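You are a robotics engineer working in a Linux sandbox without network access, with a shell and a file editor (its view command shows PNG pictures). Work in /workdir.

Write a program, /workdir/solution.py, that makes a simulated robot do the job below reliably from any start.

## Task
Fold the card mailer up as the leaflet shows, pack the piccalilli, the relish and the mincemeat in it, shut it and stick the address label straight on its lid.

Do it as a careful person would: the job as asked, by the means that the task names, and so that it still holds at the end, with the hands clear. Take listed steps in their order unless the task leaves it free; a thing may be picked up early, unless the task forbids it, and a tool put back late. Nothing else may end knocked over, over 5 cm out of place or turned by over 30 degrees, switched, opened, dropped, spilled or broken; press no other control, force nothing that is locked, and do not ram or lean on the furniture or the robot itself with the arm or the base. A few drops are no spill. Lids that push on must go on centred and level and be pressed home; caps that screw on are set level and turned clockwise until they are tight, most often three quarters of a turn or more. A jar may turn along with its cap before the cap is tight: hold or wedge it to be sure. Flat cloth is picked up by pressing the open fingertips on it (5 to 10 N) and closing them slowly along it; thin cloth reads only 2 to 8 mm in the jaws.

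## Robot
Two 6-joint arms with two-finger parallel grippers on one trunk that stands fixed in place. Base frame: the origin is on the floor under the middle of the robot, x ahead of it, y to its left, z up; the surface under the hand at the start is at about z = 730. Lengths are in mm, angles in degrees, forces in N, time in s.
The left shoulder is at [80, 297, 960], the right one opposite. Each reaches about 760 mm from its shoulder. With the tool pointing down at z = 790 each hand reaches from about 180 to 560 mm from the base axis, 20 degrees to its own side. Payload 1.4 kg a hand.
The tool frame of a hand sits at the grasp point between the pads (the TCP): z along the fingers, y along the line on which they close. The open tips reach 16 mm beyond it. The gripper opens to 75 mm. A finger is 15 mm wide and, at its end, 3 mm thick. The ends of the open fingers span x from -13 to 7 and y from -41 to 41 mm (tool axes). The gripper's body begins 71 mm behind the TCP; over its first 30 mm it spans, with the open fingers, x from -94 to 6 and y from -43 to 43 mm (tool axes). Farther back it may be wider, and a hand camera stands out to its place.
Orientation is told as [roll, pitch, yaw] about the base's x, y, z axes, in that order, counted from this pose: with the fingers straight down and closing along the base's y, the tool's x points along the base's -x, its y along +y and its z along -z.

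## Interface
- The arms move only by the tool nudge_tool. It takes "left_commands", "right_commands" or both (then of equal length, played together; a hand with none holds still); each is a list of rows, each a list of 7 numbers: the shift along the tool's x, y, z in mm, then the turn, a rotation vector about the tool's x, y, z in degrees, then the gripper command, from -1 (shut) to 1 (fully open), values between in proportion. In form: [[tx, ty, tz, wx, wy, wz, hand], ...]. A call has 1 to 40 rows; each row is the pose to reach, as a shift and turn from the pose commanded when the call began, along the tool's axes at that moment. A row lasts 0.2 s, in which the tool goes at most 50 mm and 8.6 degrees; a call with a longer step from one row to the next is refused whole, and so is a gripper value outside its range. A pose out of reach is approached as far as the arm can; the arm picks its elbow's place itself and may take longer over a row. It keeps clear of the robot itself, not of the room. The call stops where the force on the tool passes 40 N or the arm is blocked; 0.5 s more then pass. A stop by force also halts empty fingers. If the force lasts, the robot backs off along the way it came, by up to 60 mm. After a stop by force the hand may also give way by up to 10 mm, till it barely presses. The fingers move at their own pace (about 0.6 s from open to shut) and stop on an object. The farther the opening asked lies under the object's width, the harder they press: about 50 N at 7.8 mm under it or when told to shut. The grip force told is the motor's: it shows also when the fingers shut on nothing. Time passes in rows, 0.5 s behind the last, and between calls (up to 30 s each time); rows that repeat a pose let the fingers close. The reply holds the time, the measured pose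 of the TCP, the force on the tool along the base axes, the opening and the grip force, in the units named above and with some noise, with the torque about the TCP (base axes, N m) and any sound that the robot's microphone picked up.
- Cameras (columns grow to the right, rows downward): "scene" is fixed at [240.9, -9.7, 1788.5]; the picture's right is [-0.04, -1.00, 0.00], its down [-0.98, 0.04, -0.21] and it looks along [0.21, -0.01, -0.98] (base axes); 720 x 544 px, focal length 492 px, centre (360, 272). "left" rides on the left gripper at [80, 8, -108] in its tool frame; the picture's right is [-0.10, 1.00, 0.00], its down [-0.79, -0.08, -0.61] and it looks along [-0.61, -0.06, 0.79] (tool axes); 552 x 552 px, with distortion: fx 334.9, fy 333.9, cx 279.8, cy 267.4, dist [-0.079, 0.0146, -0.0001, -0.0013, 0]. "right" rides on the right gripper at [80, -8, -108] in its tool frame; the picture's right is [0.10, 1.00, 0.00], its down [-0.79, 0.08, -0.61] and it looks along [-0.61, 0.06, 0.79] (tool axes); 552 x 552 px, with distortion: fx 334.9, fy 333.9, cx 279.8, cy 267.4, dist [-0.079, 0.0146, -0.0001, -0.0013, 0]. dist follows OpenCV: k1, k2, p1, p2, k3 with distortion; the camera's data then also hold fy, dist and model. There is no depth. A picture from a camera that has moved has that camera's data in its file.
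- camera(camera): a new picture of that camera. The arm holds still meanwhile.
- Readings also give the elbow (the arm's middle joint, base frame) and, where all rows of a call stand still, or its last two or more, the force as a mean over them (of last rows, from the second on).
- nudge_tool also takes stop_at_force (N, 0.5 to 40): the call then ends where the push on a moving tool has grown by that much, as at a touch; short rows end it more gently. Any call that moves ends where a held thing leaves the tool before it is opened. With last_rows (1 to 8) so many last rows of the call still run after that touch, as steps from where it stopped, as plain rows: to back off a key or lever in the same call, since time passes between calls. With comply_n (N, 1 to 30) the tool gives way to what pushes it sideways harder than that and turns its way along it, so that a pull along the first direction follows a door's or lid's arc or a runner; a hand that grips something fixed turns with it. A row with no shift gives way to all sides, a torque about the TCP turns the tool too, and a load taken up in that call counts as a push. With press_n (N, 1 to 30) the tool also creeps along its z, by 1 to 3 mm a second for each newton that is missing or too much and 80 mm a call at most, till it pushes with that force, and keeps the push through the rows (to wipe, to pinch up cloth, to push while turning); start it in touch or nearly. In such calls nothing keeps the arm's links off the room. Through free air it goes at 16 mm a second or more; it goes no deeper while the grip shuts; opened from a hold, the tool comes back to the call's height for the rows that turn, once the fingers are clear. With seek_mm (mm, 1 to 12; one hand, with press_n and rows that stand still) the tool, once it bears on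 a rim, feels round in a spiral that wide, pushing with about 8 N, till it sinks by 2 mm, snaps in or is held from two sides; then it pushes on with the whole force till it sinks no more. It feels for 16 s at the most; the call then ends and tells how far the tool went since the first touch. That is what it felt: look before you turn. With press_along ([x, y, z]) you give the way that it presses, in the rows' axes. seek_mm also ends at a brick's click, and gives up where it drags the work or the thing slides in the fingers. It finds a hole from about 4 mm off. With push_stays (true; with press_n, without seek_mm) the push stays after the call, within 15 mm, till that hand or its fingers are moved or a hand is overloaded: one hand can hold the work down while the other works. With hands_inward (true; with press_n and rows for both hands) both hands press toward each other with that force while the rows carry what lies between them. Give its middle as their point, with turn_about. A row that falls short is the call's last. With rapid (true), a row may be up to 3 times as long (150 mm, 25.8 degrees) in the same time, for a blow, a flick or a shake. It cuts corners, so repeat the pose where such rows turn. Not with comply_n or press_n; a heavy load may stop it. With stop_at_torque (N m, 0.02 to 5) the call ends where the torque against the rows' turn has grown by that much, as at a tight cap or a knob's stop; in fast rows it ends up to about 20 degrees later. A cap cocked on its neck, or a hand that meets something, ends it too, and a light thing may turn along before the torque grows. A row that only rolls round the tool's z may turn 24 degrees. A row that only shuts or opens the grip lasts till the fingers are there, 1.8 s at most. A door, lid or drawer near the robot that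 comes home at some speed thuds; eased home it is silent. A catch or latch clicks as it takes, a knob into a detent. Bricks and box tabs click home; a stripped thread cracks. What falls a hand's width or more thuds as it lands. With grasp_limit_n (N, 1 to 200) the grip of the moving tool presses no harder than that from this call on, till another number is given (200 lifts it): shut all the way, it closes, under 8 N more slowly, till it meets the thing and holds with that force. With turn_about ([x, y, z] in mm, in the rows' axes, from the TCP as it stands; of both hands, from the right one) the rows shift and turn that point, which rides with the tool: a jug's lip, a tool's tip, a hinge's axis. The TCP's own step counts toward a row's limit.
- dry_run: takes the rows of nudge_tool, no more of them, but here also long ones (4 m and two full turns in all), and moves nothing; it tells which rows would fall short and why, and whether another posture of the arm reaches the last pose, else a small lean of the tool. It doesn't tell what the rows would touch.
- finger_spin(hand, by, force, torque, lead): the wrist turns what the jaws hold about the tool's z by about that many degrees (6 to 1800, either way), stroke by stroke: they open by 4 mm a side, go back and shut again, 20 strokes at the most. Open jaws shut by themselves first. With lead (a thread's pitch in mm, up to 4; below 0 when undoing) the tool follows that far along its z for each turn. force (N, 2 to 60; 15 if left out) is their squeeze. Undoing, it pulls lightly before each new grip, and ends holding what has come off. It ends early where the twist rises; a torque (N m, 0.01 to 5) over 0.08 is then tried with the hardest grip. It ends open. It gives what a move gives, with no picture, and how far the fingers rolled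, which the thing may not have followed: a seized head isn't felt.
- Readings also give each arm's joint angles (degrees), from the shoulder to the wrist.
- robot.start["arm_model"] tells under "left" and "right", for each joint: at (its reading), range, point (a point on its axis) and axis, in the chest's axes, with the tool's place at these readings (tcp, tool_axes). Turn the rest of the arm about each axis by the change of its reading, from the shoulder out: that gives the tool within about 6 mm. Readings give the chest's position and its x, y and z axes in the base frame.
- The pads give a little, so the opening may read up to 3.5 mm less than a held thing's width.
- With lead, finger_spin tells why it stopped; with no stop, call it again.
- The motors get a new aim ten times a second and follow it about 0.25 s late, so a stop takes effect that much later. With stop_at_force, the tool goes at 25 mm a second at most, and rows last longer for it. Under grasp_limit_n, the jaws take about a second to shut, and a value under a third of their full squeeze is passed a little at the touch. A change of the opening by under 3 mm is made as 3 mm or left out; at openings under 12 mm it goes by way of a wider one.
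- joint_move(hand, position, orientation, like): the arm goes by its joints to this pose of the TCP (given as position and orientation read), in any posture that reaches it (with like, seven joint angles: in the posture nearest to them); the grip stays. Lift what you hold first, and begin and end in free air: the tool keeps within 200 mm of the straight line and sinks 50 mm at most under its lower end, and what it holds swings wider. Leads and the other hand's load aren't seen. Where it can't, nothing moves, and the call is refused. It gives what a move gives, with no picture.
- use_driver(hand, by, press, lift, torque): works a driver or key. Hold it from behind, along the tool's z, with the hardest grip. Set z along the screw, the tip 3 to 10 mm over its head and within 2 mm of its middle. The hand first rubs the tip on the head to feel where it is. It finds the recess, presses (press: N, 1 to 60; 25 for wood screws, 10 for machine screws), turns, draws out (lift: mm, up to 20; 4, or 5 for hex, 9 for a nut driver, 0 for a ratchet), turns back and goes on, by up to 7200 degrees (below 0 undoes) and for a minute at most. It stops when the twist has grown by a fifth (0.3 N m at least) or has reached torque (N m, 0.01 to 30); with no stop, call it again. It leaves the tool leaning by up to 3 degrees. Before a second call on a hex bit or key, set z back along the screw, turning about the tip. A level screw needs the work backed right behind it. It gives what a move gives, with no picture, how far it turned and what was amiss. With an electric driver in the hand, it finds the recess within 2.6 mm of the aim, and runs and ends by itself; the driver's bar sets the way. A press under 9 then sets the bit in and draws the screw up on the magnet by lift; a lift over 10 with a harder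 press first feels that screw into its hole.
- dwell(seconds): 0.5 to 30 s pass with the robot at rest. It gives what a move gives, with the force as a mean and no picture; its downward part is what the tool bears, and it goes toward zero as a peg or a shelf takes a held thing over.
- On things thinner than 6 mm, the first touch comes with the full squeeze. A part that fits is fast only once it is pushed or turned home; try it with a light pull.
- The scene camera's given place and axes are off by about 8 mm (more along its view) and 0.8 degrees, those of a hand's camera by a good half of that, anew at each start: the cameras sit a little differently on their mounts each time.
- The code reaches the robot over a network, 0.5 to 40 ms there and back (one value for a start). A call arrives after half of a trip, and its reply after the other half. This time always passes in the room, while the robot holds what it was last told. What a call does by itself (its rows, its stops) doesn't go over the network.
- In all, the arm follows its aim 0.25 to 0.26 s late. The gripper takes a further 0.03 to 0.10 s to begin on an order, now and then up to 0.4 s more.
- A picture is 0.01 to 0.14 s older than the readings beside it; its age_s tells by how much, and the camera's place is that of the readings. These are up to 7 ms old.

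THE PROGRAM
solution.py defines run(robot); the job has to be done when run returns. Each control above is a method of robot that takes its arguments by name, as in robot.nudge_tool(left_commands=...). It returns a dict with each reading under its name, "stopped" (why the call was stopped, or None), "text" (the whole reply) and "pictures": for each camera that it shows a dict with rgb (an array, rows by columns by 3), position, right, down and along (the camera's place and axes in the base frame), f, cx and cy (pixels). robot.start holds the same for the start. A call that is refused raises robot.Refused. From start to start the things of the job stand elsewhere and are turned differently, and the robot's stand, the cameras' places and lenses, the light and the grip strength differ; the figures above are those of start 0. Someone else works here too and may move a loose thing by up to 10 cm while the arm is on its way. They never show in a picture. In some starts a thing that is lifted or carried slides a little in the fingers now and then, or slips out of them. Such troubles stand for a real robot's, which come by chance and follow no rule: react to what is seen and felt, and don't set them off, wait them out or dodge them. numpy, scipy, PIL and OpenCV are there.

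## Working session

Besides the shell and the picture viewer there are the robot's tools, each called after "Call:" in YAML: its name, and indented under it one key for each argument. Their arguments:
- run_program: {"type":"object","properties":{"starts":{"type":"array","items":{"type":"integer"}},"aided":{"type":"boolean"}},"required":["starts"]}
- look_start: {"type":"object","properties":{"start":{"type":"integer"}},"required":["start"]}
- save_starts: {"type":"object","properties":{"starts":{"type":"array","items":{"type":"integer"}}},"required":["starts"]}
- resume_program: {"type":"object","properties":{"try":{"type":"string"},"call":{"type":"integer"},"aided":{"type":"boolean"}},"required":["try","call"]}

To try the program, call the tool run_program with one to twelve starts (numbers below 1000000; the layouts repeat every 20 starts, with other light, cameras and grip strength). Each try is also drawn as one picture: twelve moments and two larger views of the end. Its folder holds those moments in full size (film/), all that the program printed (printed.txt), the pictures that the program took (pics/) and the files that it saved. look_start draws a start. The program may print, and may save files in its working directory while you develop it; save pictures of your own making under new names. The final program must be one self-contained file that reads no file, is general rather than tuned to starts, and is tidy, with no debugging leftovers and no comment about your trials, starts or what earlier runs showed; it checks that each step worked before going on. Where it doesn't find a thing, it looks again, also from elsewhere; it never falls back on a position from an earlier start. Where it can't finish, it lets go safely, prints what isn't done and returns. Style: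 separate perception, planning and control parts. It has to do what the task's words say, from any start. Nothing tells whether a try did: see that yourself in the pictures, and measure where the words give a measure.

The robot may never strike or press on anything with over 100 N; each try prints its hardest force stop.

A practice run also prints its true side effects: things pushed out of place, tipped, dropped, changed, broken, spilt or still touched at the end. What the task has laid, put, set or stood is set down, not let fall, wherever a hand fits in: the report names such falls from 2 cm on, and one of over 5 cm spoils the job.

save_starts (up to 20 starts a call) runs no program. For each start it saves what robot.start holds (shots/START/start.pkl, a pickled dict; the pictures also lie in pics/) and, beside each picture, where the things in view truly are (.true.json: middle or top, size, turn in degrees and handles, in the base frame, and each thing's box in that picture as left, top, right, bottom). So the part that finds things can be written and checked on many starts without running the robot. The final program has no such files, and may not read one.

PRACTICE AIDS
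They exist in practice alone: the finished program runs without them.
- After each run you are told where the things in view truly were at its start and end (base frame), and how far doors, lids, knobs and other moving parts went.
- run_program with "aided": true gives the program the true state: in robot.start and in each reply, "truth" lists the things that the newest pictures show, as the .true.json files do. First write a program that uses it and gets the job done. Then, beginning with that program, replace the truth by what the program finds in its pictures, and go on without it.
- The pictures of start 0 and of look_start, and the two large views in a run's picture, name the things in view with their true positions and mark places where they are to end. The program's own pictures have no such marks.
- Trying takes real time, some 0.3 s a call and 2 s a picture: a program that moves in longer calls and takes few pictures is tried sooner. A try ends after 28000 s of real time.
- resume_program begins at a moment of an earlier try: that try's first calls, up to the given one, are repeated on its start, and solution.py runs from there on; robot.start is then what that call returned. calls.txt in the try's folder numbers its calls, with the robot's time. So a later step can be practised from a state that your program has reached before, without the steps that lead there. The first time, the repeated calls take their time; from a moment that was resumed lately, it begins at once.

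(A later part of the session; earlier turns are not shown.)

```bash
cd /workdir && cat src/d_plan.py
```

```text
# ======================================================================
# Planning
# ======================================================================

BOARD_Z = 739.0
CARD_Z = BOARD_Z + 3.0


class Block:
    """A box-shaped obstacle."""

    def __init__(self, frame, xs, ys, zs):
        low, high = np.sort(np.array([xs, ys, zs], float), 1).T
        self.frame, self.half = frame @ pose(None, (low + high) / 2), (high - low) / 2

    def distance(self, points):
        d = np.abs((points - self.frame[:3, 3]) @ self.frame[:3, :3]) - self.half
        return np.sqrt(np.sum(np.maximum(d, 0) ** 2, -1)) + np.minimum(d.max(-1), 0)

    def edges(self, spacing):
        axes = [np.linspace(-h, h, int(2 * h / spacing) + 2) for h in self.half]
        grid = np.stack(np.meshgrid(*axes), -1).reshape(-1, 3)
        return apply(self.frame, grid[(np.abs(grid) == self.half).sum(1) >= 2])


PLATFORM = Block(np.eye(4), (-200, 162), (-425, 425), (796, 856))
WRIST = vec(-44, 0, -150)
FINGER_SECTIONS = np.array([(16, -8, 7, 3.2), (4, -11, 7, 4), (-8, -16, 7, 6.5), (-20, -22, 7, 10), (-32, -32, 6, 14),
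                            (-44, -48, 5, 19), (-56, -72, 4, 25), (-70, -86, 2, 28)], float)


BODY = np.array([[(-94, -43, -101), (6, 43, -71)], [(-74, -30, -196), (-14, 30, -101)],
                 [(64, -22, -126), (94, 22, -96)], [(0, -9, -122), (70, 9, -108)]], np.float32)


def hand_blocks(tool, width):
    blocks = [Block(tool, (-94, 6), (-43, 43), (-101, -71)), Block(tool, (-74, -14), (-30, 30), (-196, -101)),
              Block(tool, (64, 94), (-22, 22), (-126, -96)), Block(tool, (0, 70), (-9, 9), (-122, -108))]
    for side in (-1, 1):
        for (z0, *_), (z1, x0, x1, thick) in zip(FINGER_SECTIONS[[0, 2, 4]], FINGER_SECTIONS[[1, 3, 6]]):
            blocks.append(Block(tool, (x0, x1), (side * width / 2, side * (width / 2 + thick)), (z0, z1 - 12)))
    return blocks


def finger_points(width):
    return np.array([(x, side * (width / 2 + y), z) for z, x0, x1, thick in FINGER_SECTIONS
                     for x in (x0, x1) for y in (0, thick) for side in (-1, 1)])


BODY_POINTS = np.vstack([block.edges(24) for block in hand_blocks(np.eye(4), 0)[:4]])


@lru_cache(None)
def hand_points(width):
    return np.vstack([finger_points(width), BODY_POINTS])


def platform_gap(tool, width=75.0):
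    """How far the hand stays from the platform that carries the arms."""
    return PLATFORM.distance(apply(tool, hand_points(width))).min()


def box_distance(points, low, high):
    total = 0
    for p, a, b in zip(points, low, high):
        total = total + np.square(np.maximum(np.maximum(a - p, p - b), 0))
    return np.sqrt(total)


def room_wanted(z):
    """The clearance that a part of the hand should keep: none at the fingertips."""
    return np.clip(0.14 * (6 - z), 0, 12)


def hand_gaps(tools, width, cloud):
    """For each tool pose, by how much the fingers, and the hand's body, clear these points."""
    turns, places = tools[:, :3, :3].astype(np.float32), tools[:, :3, 3].astype(np.float32)
    near = cloud[np.linalg.norm(cloud - places.mean(0), axis=1) < 235 + np.ptp(places, axis=0).max()]
    if not len(near):
        return np.full((2, len(tools)), 99.0)
    x, y, z = np.moveaxis((near.astype(np.float32) - places[:, None]) @ turns, -1, 0)
    y = np.abs(y)
    depth, low_x, _, thick = FINGER_SECTIONS[::-1].T
    outside = np.stack([np.maximum(np.interp(z, depth, low_x) - x, x - 7) * 0.9,
                        np.maximum(width / 2 - y, y - width / 2 - np.interp(z, depth, thick)),
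                        np.maximum(z - 16, -71 - z)])
    gap = np.linalg.norm(np.maximum(outside, 0), axis=0) + np.minimum(outside.max(0), 0)
    return (gap - room_wanted(z)).min(1), np.min([box_distance((x, y, z), *ends).min(1) for ends in BODY], 0)


def ball_gaps(balls, points, radii=0.0):
    """For each set of an arm's balls, by how much it clears these points or balls."""
    squares = (np.sum(balls ** 2, -1)[..., None] + np.sum(points ** 2, -1)[..., None, :]
               - 2 * balls @ np.swapaxes(points, -1, -2))
    apart = np.sqrt(np.abs(squares))
    return (apart - Kinematics.RADII[:, None] - radii).min((1, 2))


def spread(tools, width):
    return hand_points(width) @ tools[:, :3, :3].transpose(0, 2, 1) + tools[:, None, :3, 3]


def arms_margin(arm, tools, width, other):
    """For each tool pose, by how much the arm clears the other arm."""
    balls, points, found = arm.kin.forearm(tools), spread(tools, width), []
    for theirs, hand in zip(other.arm.kin.forearm(other.tools), spread(other.tools, other.width)):
        tips, body = hand_gaps(tools, width, hand)
        found += [tips - 6, body - 15, ball_gaps(balls, hand) - 21, ball_gaps(theirs[None], points) - 21,
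                  ball_gaps(balls, theirs, Kinematics.RADII) - 22]
    return np.min(found, 0)


class Room:
    """What a hand has to keep clear of: the mailer in one or more shapes, and points on other things."""

    def __init__(self, mailers, things, without=()):
        cloud = np.vstack([mailer.cloud(without) for mailer in mailers] + [things])
        self.cloud = cloud[np.unique(np.round(cloud / 6), axis=0, return_index=True)[1]]
        self.sheets = list({(name, frame.round(1).tobytes()): (PANELS[name], inverse(frame))
                            for mailer in mailers for name, frame in mailer.frames.items() if name not in without}.values())

    def pierced(self, tools, width):
        """For each tool pose, whether a finger's shank goes through the card."""
        lines = np.array([[(x0, side * (width / 2 + 2), 6), (x1, side * (width / 2 + 6), -70)]
                          for side in (-1, 1) for x0, x1 in ((4, 2), (-7, -50))])
        found = np.zeros((len(tools), len(lines)), bool)
        for panel, back in self.sheets:
            local = back @ tools
            a, b = np.einsum("nij,lkj->knli", local[:, :3, :3], lines) + local[:, None, :3, 3] + Z * THICK / 2
            through = a[..., 2] * b[..., 2] < 0
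            a, b = a[through], b[through]
            found[through] |= panel.covers(a + (b - a) * a[:, 2:] / (a - b)[:, 2:])
        return found.any(1)


def margins(arm, tools, width, room, other=None):
    """For each tool pose, by how much the fingers, and the rest of the arm, clear all things."""
    depths, points, balls = hand_points(width)[:, 2], spread(tools, width), arm.kin.forearm(tools)
    above = points[..., 2] - BOARD_Z - room_wanted(depths)
    fingers, body = hand_gaps(tools, width, room.cloud)
    fingers = np.minimum(fingers, above[:, depths > -60].min(1)) - 8 * room.pierced(tools, width)
    rest = [body - 12, above[:, depths <= -60].min(1), PLATFORM.distance(points).min(1) - 8,
            (PLATFORM.distance(balls) - Kinematics.RADII).min(1) - 14, ball_gaps(balls, room.cloud[::5]) - 16]
    if other is not None:
        rest.append(arms_margin(arm, tools, width, other))
    return np.array([fingers, np.min(rest, 0)])


def nearness(margin):
    return np.where(margin < -8, np.inf, 0.1 * np.maximum(10 - margin, 0) ** 2)


def strain(arm, tools, width, room, push=0 * Z, care=0.0):
    """What speaks against each tool pose: nearness to things and to the joints' limits."""
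    slack = arm.kin.slack(arm.cal.solve(tools))
    cost = np.where(slack < 4, np.inf, 0.05 * np.maximum(20 - slack, 0) ** 2)
    able = np.flatnonzero(np.isfinite(cost))
    for part in np.array_split(able, len(able) // 100 + 1) if len(able) else ():
        fingers, rest = margins(arm, tools[part], width, room)
        rest = np.minimum(rest, PLATFORM.distance(spread(arm.straining(tools[part], push)[1], width)).min(1) - 12)
        cost[part] += 1.5 * np.maximum(care - fingers, 0) ** 2 + nearness(rest)
    return cost


def shifted(tool, by):
    return pose(None, by) @ tool


def drawn_back(tool, by):
    return tool @ pose(None, -by * Z)


def postures(spins, leans, headings):
    """All these ways of holding the hand."""
    return np.array([tool_axes(spin, lean, toward) for spin in spins for lean in leans
                     for toward in (headings if lean else headings[:1])])


def lean_of(turns):
    return np.degrees(np.arccos(np.clip(-turns[..., 2, 2], -1, 1)))


def fingertip(width, finger, depth=0.0):
    """The middle of one finger (1 or -1), or of both together (0), so far back from its end, in the tool's frame."""
    return vec(0, finger * (width / 2 + 1.6), 16 - depth)


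Stance = namedtuple("Stance", "arm tools width")
Touch = namedtuple("Touch", "point into mailer push width finger depth liking", defaults=(0 * Z, 0.0, 0, 0.0, None))


def tip_first(finger, into, beyond=0 * Z, most=0.0):
    """A liking for postures in which a finger meets a face with its end: its shank leans away from the face, or out
    beyond its edge."""
    def cost(turns):
        dx, dy, dz = (into @ turns).T
        back = np.maximum(finger * dy, 0) if finger else np.abs(dy)
        bulge = 0.39 * np.maximum(-dx, 0) + 0.23 * back - dz + 0.3 * np.minimum(turns[:, :, 2] @ beyond, 0)
        return np.where(bulge <= most, 50 * np.maximum(bulge + 0.15 - most, 0) ** 2, np.inf)
    return cost


def touching(turns, touch):
    """The tool poses, with these axes, in which the finger bears on a point, pushing along a direction."""
    into = np.asarray(touch.into, float)
    reach = np.abs(into @ turns) @ vec(7.5, 1.6 if touch.finger else 3.2 + touch.width / 2, 0)
    tools = np.tile(np.eye(4), (len(turns), 1, 1))
    tools[:, :3, :3] = turns
    tools[:, :3, 3] = touch.point - reach[:, None] * into - turns @ fingertip(touch.width, touch.finger, touch.depth)
    return tools


class Stroke:
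    """The ways in which a hand can go through a row of touches, turning by so much at most from one to the next."""

    def __init__(self, arm, touches, turns, things, upright=0.002, turning=35):
        self.arm, self.touches, self.turning = arm, touches, turning
        self.options = []
        for touch in touches:
            cost = upright * lean_of(turns) ** 2 + (touch.liking(turns) if touch.liking else 0)
            tools, cost = touching(turns, touch)[np.isfinite(cost)], cost[np.isfinite(cost)]
            room = Room([touch.mailer], things)
            cost = cost + strain(arm, tools, touch.width, room, touch.push)
            if touch is touches[0]:
                cost = cost + 0.3 * strain(arm, drawn_back(tools, 40), touch.width, room)
            best = np.argsort(cost)[:min(160, np.isfinite(cost).sum())]
            if not len(best):
                raise Trouble(f"the {arm.hand} hand has no room at {np.round(touch.point)}")
            self.options.append((tools[best], cost[best]))

    def best(self, other=None):
        """The best tool pose for each touch, beside the other arm, and their cost."""
        total, came_from, before = None, [], None
        for touch, (tools, cost) in zip(self.touches, self.options):
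            if other is not None:
                cost = cost + nearness(np.minimum(*(arms_margin(self.arm, poses, touch.width, other)
                                                    for poses in self.arm.straining(tools, touch.push))))
            if before is not None:
                trace = np.einsum("aij,bij->ab", before[:, :3, :3], tools[:, :3, :3])
                between = np.degrees(np.arccos(np.clip((trace - 1) / 2, -1, 1)))
                ways = total[:, None] + np.where(between <= self.turning, 0.004 * between ** 2, np.inf)
                came_from.append(ways.argmin(0))
                cost = cost + ways.min(0)
            total, before = cost, tools
        chosen = [int(total.argmin())]
        for step in came_from[::-1]:
            chosen.append(step[chosen[-1]])
        return [tools[i] for (tools, _), i in zip(self.options, chosen[::-1])], total.min() / math.sqrt(len(chosen))


Holds = namedtuple("Holds", "tools prices force width")


def pressing(mailer, name, xs, ys, force):
    """Ways of holding a panel down with the fingertips, at a price that grows away from the mailer's middle."""
    spots = [(x, y) for x in xs for y in ys]
    tools = np.concatenate([touching(HOLDING, Touch(mailer.point(name, x, y, 0), -Z, None)) for x, y in spots])
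    prices = np.repeat([0.003 * (x * x + (abs(y) - min(np.abs(ys))) ** 2) for x, y in spots], len(HOLDING))
    return Holds(tools, prices + 0.012 * lean_of(tools[:, :3, :3]) ** 2, force, 0.0)


def by_walls(mailer, side, walls, force):
    """Ways of gripping upright walls from above: the front wall toward a side, or that side's wall."""
    s = SIDES[side]
    spots = {"front": [(X, -51.5, s * y) for y in (24, 36, 48, 60)], "side": [(Y, x, s * 87.3) for x in (-28, -16, -4)]}
    tools = np.concatenate([touching(gripping(mailer.direction("base", normal), -Z, range(-48, 49, 8)),
                                     Touch(mailer.point("base", x, y, 19), 0 * Z, None))
                            for wall in walls for normal, x, y in spots[wall]])
    return Holds(tools, 0.004 * lean_of(tools[:, :3, :3]) ** 2, force, 16.0 if "side" in walls else 8.0)


def holding_poses(arm, holds, room, count=14):
    """Good and unlike poses among the holds, with their costs."""
    tools = holds.tools
    cost = holds.prices + strain(arm, shifted(tools, 3 * Z), holds.width, room, -holds.force * Z)
    wrists, found = tools[:, :3, :3] @ WRIST + tools[:, :3, 3], []
    while len(found) < count and cost.min() < 150:
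        best = (cost - 0.03 * len(found) * arm.side * wrists[:, 1]).argmin()
        found.append((tools[best], cost[best]))
        cost[(np.linalg.norm(wrists - wrists[best], axis=1) < 30) & (tools[:, :3, 0] @ tools[best, :3, 0] > 0.6)] = np.inf
    return found


def plan_route(arm, goal, width, room, other, load=0.0):
    """Poses that lead through free air to the goal: the shortest way through a web of poses around its two ends."""
    start, pace = arm.wanted, vec(2, 2, 1.5, 1, 1, 0.7)
    ends = np.array([start, goal])

    def gaps(path):
        fingers, rest = margins(arm, path, width, room, other)
        if load:
            places = path[:, :3, 3]
            nearest = np.minimum(np.linalg.norm(places[:, None] - room.cloud, axis=2).min(1), places[:, 2] - BOARD_Z + 8)
            fingers = np.minimum(fingers, nearest - load)
        return np.array([fingers, rest])

    at_ends = gaps(ends)
    rng = np.random.default_rng(0)
    web = [start, goal, park_pose(arm)]
    web += [shifted(end @ pose(None, -back * Z), up * Z) for end in ends for back in (0, 25, 60) for up in (1, 30, 80)]
    for _ in range(260):
        aside = vec(rng.uniform(-110, 40), arm.side * rng.uniform(-30, 170), rng.uniform(0, 220)) * rng.uniform(0.1, 1)
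        between = blend(start, goal, np.clip(rng.uniform(-0.6, 1.6), 0, 1))
        web.append(shifted(between @ twist(np.r_[0, 0, -rng.uniform(0, 50), rng.normal(0, 8, 3)]), aside))
    angles = arm.cal.solve(np.array(web))
    angles = np.vstack([angles[:2], angles[2:][arm.kin.slack(angles[2:]) > 3]])

    def sampled(a, b, step):
        return arm.cal.tool(np.linspace(a, b, int(np.abs((b - a) * pace).max() / step) + 2)[1:])
< truncated lines 312-335 >
...            return path
    raise Trouble(f"the {arm.hand} hand finds no free way to {np.round(goal[:3, 3])}")


def bearing(arm, point):
    return math.degrees(math.atan2(point[1] - arm.kin.base[1], point[0] - arm.kin.base[0]))


def park_pose(arm):
    return pose(tool_axes(arm.side * 45, 10, arm.side * 45), (270, arm.side * 510, 950))


def survey_poses(arm, blank):
    """Varied poses from which the hand's camera sees the blank."""
    rng = np.random.default_rng(0)
    poses = []
    for _ in range(4000):
        aim = apply(blank, np.r_[rng.uniform(-10, 70), rng.uniform(-50, 50), 0])
        way = bearing(arm, aim)
        axes = tool_axes(way + rng.uniform(-105, 105), rng.uniform(0, 50), way + rng.uniform(-110, 110))
        sight = axes @ unit((-0.38, 0, 0.92))
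        tool = pose(axes, aim - sight * rng.uniform(190, 300) - axes @ vec(80, 0, -108))
        if (sight[2] < -0.65 and arm.kin.slack(arm.cal.solve(tool)) > 5 and platform_gap(tool) > 25
                and apply(tool, hand_points(75))[:, 2].min() > BOARD_Z + 65):
            poses.append(tool)
    angles = np.array([arm.cal.solve(t) for t in poses]) / (15, 20, 25, 30, 25, 50)
    chosen = [int(np.linalg.norm(angles - np.median(angles, 0), axis=1).argmin())]
    while len(chosen) < min(14, len(poses)):
        chosen.append(int(np.linalg.norm(angles[:, None] - angles[chosen], axis=2).min(1).argmax()))
    order = [chosen.pop(0)]
    while chosen:
        order.append(chosen.pop(int(np.linalg.norm(angles[chosen] - angles[order[-1]], axis=1).argmin())))
    return [poses[i] for i in order]


ANY_WAY = postures(range(-180, 180, 20), (0, 12, 22, 32, 45, 58), range(0, 360, 20))
HOLDING = postures(range(-180, 180, 30), (0, 10, 20, 30, 40), range(0, 360, 30))


def springs_back_to(angle):
    """Where a crease comes to rest after it was folded so far."""
    return max(0.6 * (angle - 10), 0.0)


CREASE_MOMENT = {"front wall": 260.0, "back wall": 260.0, "lid": 230.0, "tuck flap": 210.0, "ear": 25.0, "wing": 125.0,
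                 "outer wall": 150.0, "wall top": 140.0}


def face_touch(mailer, name, flat, force=0.0, gap=0.0, **finger):
    """A touch on a panel's outer face, or so far short of it."""
    point, into = mailer.on_face(name, *flat)
    return Touch(point - gap * into, into, mailer, force * into, **finger)


def gripping(normal, along, leans, tilts=(0,)):
    """Ways of holding the hand that close along a face's normal: leant within the face, and tilted out of it."""
    return np.array([turn(np.cross(normal, along), tilt) @ np.c_[np.cross(y, z), y, z]
                     for z in (turn(normal, lean) @ along for lean in leans) for y in (normal, -normal) for tilt in tilts])


def pad_toward(finger, direction, within):
    """A liking for postures in which this finger's pad faces a direction."""
    def cost(turns):
        off = np.degrees(np.arccos(np.clip(-finger * turns[:, :, 1] @ direction, -1, 1)))
        return np.where(off <= within, 0.002 * off ** 2, np.inf)
    return cost


def front_wall_stroke(mailer, y, finger, top):
    """An open finger's pad takes the raised edge of the front wall and carries it over."""
    rest, ahead = mailer.angles["front wall"], mailer.direction("base", X)
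    hand = dict(width=70.0, finger=finger, liking=pad_toward(finger, ahead, 30))
    touches = []
    for angle in [rest, rest, *np.linspace(rest, 75, 6)[1:], *np.linspace(75, top, 6)[1:]]:
        bent = mailer.bent({"front wall": angle})
        moment = CREASE_MOMENT["front wall"] * min((angle - rest) / 18, 1)
        if angle > 85:
            touches.append(face_touch(bent, "front wall", (-88, y), moment / 52.5, **hand))
            continue
        edge, normal = bent.on_face("front wall", -104, y)
        push = normal * moment / 52.5
        lacking = max(np.interp(angle, (rest, 30, 60), (3.5, 8, 3)) - push @ ahead, 0)
        push = push + bent.direction("front wall", X) * lacking / np.cos(np.radians(angle))
        depth = min(edge[2] - BOARD_Z - 1.5, np.interp(angle, (40, 75), (9, 15)))
        touches.append(Touch(edge, ahead, bent, push, depth=depth, **hand))
    return [touches[0]._replace(point=touches[0].point - 13 * ahead, push=-2.5 * Z)] + touches[1:]


def tipped(mailer, angle):
    """The mailer tipped up about the foot of its front wall."""
    return mailer.moved(mailer.place @ about(vec(-51.5, 0, -THICK), -Y, angle))


def lid_touch(mailer, finger, depth, force=2.0, short=(0, 0)):
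    """An open finger's pad under the right edge of the lid, where the tuck flap begins."""
    point, normal = mailer.on_face("tuck flap", 214, -74.7 - short[0])
    facing, across = pad_toward(finger, normal, 50), mailer.direction("base", Y)
    return Touch(point - short[1] * normal, normal, mailer, force * normal, 60.0, finger, depth,
                 lambda turns: np.where(turns[:, :, 2] @ across > 0.58, facing(turns), np.inf))


def back_wall_stroke(mailer, finger, angles):
    return [lid_touch(mailer.bent({"back wall": angle, "lid": min(angle / 2.5, 9)}), finger, min(10 + angle / 3, 28))
            for angle in angles]


def lid_push(mailer, spot, top):
    """The shut fingers push the raised lid from behind, near its crease, and so fold the back wall."""
    rest, touches = mailer.angles["back wall"], []
    for angle in [rest, *np.linspace(rest, top, int((top - rest) / 14) + 2)[1:]]:
        bent = mailer.bent({"back wall": angle})
        liking = tip_first(0, bent.direction("lid", Z), most=0.3)
        force = 3 * (angle - rest) / (spot[0] - 51.5)
        touches.append(face_touch(bent, "lid", spot, force, 0 if touches else 12, liking=liking))
    return touches


def lid_back(mailer, angle):
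    """The shut fingers lean the upright lid back, out of the hands' way."""
    touches = []
    for now in np.linspace(8, angle, 6):
        bent = mailer.bent({"lid": now})
        into = bent.direction("lid", -Z)
        touches.append(Touch(bent.point("lid", 182, -45, 0), into, mailer.bent({"lid": min(now, 0)}), (now < 0) * 1.8 * into,
                             liking=tip_first(0, into)))
    return touches


def bearing_low(touch, name, foot, most):
    """The touch with a liking for postures that bear far from the panel's crease and near the crease at its parent's
    foot, so that the parent does not give way instead."""
    panel, depths = PANELS[name], np.arange(16, -36, -3)
    _, low_x, _, thick = (np.interp(-depths, -FINGER_SECTIONS[:, 0], column) for column in FINGER_SECTIONS.T)
    edges = np.vstack([np.c_[x + 0 * depths, touch.finger * (touch.width / 2 + y * thick), depths]
                       for x in (low_x, 7) for y in (0, 1)])

    def cost(turns):
        tools = inverse(touch.mailer.frames[name]) @ touching(turns, touch)
        points = edges @ tools[:, :3, :3].transpose(0, 2, 1) + tools[:, None, :3, 3]
        depth = np.where(panel.covers(points.reshape(-1, 3)).reshape(len(turns), -1), points[..., 2] + THICK, -99)
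        levers = (np.abs(points[..., 0]) - foot) / np.maximum((points - panel.hinge) @ panel.outward - 4, 1)
        ratio = np.average(levers, 1, np.exp(depth - depth.max(1, keepdims=True)))
        return np.where((ratio < most) & (depth.max(1) < 9), 12 * (ratio / most) ** 4 + 0.1 * depth.max(1) ** 2, np.inf)
    return touch._replace(liking=cost)


def ear_stroke(mailer, side, end, top):
    """An open finger goes behind an ear and swings it in."""
    name, s, e = f"{side} {end} ear", SIDES[side], 1 if end == "back" else -1
    rest, touches = mailer.angles[name], []
    for angle in np.linspace(rest, top, int((top - rest) / 26) + 2):
        bent = mailer.bent({name: angle, end + " wall": np.interp(angle, (50, 150), (78, 62))})
        spot = (e * np.interp(angle, (0, 90), (69, 66)), s * 117)
        touch = face_touch(bent, name, spot, CREASE_MOMENT["ear"] / 30 * (angle - rest) / 110, width=44.0, finger=-s * e)
        touches.append(bearing_low(touch, name, 51.5, 1.15))
    first = touches[0]
    overhang = (first.mailer.point(name, e * 98, s * 112, 0) - mailer.point(name, e * 98, s * 112, 0)) @ first.into
    back = unit(first.into * (1, 1, 0)) * (9 + max(overhang, 0))
    return [first._replace(point=first.point - back, mailer=mailer)] + touches


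def rolled(mailer, side, outer, roll):
    return mailer.bent({side + " outer wall": outer, side + " wall top": roll / 2, side + " inner wall": roll / 2})


def heeled(mailer, side, angle):
    """The mailer with one side raised, resting on the end of the other side's flap or on that side's wall."""
    s = SIDES[side]
    far = 92 if mailer.angles[other_side(side) + " outer wall"] > 45 else 202
    return mailer.moved(mailer.place @ about(vec(0, -s * far, -THICK), s * X, angle))


def side_touches(mailer, side, x, steps):
    """Touches of the outer finger at a side flap. A step gives the fingertip's place (out, up), the hand's lean and
    opening, its inward force, and the angles that the flap then has."""
    s = SIDES[side]
    inward = mailer.direction("base", -s * Y)

    def leaning(angle):
        def cost(turns):
            off = np.degrees(np.arcsin(-s * turns[:, 2, 1])) - angle
            return np.where((s * turns[:, :, 1] @ inward < 0) & (np.abs(off) < 3), 0.1 * off ** 2, np.inf)
        return cost

    return [Touch(mailer.point("base", x, s * out, up), 0 * Z, rolled(mailer, side, outer, roll),
                  force * unit(inward * max(90 - roll, 0) - 40 * Z), width,
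                  s, 0.0, leaning(lean)) for out, up, lean, width, force, outer, roll in steps]


ROLL_SIDE = ((184, 6, 52, 0, 0, 30, 0), (128, 10, 52, 0, 0, 40, 30), (136, 17, 52, 28, 0, 60, 30),
             (142, 30, 52, 54, 0, 78, 20), (138, 38, 52, 72, 0, 88, 20), (118, 33, 52, 72, 1.5, 90, 40),
             (103, 23, 52, 71, 2, 90, 62), (96, 14, 40, 62, 2, 90, 92), (95, 10, 27, 53, 2.5, 90, 116),
             (95, 7, 15, 40, 3, 90, 140), (95, 5, 3, 26, 3, 90, 160), (94, 6, 0, 10.2, 3, 90, 180))


def wall_top_touch(mailer, side):
    """The fingertips, a little apart, press the rolled wall down so that its tab clicks into the floor."""
    across = mailer.direction("base", Y)
    return Touch(mailer.point("base", -14, SIDES[side] * 85.5, 55), -Z, rolled(mailer, side, 90, 180), -12 * Z, 5.0,
                 liking=lambda turns: np.where(np.abs(turns[:, :, 2] @ across) < 0.1, 0.0, np.inf))


JAR_SLOTS = ((14, -42), (-8, 0), (14, 42))
JAR_LEANS = np.arange(-30, 76, 5)


def jar_grasps(arm, jar, width, room):
    """For each lean of the hand against the jar, the best grasp of a jar with this pose, and its cost."""
    headings = range(0, 360, 10)
    tools = np.array([jar @ pose(turn(Z, h) @ tool_axes(0, lean), (0, 0, 27)) for lean in JAR_LEANS for h in headings])
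    cost = strain(arm, tools, width, room, care=6) + 0.3 * strain(arm, shifted(tools, 35 * Z), width, room)
    cost = (cost + 0.002 * lean_of(tools[:, :3, :3]) ** 2).reshape(len(JAR_LEANS), -1)
    return tools.reshape(*cost.shape, 4, 4)[range(len(cost)), cost.argmin(1)], cost.min(1)


TWIST_SPOTS = {"left lid wing": [((166, 106), range(-165, -104, 10))], "right lid wing": [((166, -106), range(105, 166, 10))],
               "tuck flap": [((229, y), range(120, 241, 10)) for y in (-35, 0, 35)]}


class Twist:
    """The ways in which a hand can grip a flap and turn it through these shapes of the mailer."""

    def __init__(self, arm, name, shapes, things):
        self.arm, self.touches = arm, [Touch(None, None, shape, width=3.0) for shape in shapes]
        grasps = np.array([pose(np.c_[np.cross(up, heading(way)), up, heading(way)], vec(*spot, -THICK / 2) - 16 * heading(way))
                           for spot, ways in TWIST_SPOTS[name] for way in ways for up in (Z, -Z)])
        self.paths = np.array([shape.frames[name] @ grasps for shape in shapes])
        self.cost = strain(arm, drawn_back(self.paths[0], 45), 30.0, Room(shapes[:1], things))
        for shape, tools in zip(shapes, self.paths):
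            self.cost += strain(arm, tools, 3.0, Room([shape], things, (name,)))

    def best(self, other):
        cost = self.cost + sum(nearness(arms_margin(self.arm, tools, 12.0, other)) for tools in self.paths)
        return list(self.paths[:, cost.argmin()]), cost.min()


def wing_plough(mailer, side):
    """With one finger behind the lid, the other pushes the half-raised wing in until it lies between them."""
    s, normal = SIDES[side], mailer.direction("lid", Z)
    inward = mailer.direction("lid", -s * Y)
    steps = ((118, 0, 58), (92, 2, 66), (76, 3, 102), (58, 2, 136), (40, 1, 148))
    touches = [Touch(mailer.point("lid", 162, s * y, 7), 0 * Z, mailer.bent({side + " lid wing": angle}), force * inward, 36.0)
               for y, force, angle in steps]
    return touches, gripping(normal, inward, -s * np.arange(0, 41, 5))


def by_rim(mailer, side, force):
    """Ways of pressing on the outer edge of a side wall's top, clear of the lid."""
    turns = gripping(mailer.direction("base", X), -Z, range(-20, 21, 10), range(-40, 41, 10))
    tools = np.concatenate([touching(turns, Touch(mailer.point("base", x, SIDES[side] * 91.5, 53), 0 * Z, None))
                            for x in (-25, 0, 20)])
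    return Holds(tools, 0.004 * lean_of(tools[:, :3, :3]) ** 2 + 100 * tools[:, 2, 0] ** 2, force, 0.0)


CURLING = ((0, 66, 10, 232), (22, 84, 22, 236), (35, 97, 30, 240), (45, 105, 36, 242), (54, 108, 36, 240), (65, 107, 36, 237))
SHUTTING = ((75, 101, 22, 170), (84, 95, 4, 170), (90, 90, -14, 176))


def shutting_stroke(mailer, y, finger):
    """With the tuck flap's crease between the fingers, one finger brings the lid over and curls the flap in behind the
    front wall; then the hand rolls, and the other finger pushes the lid down. A step gives the angles of the lid and
    the flap, the hand's lean, and where the finger bears."""
    def step(name, finger, lid, tuck, lean, x):
        liking = pad_toward(finger * (-1 if name == "lid" else 1), mailer.direction("base", turn(-Y, lean) @ X), 5)
        return face_touch(mailer.bent({"lid": lid, "tuck flap": tuck}), name, (x, y), 6, width=36.0, finger=finger, liking=liking)

    def bending(touch):
        bent, creases = touch.mailer, ("lid", "tuck flap")
        levers = [np.cross(bent.direction(name, PANELS[name].axis), touch.point - bent.point(name, *PANELS[name].hinge))
                  for name in creases]
        moments = vec(1.8, 2.6) * [bent.angles[name] - mailer.angles[name] for name in creases]
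        return touch._replace(push=np.linalg.pinv(levers) @ moments)

    start = mailer.angles["lid"], mailer.angles["tuck flap"], 0, 231
    touches = [bending(step("tuck flap", finger, *values)) for values in (start, *CURLING)]
    touches += [step("lid", -finger, *values) for values in SHUTTING]
    touches.insert(0, touches[0]._replace(point=touches[0].point - 12 * touches[0].into))
    return touches, gripping(mailer.direction("base", X), -Z, range(-40, 41, 10), range(-40, 41, 4))
```

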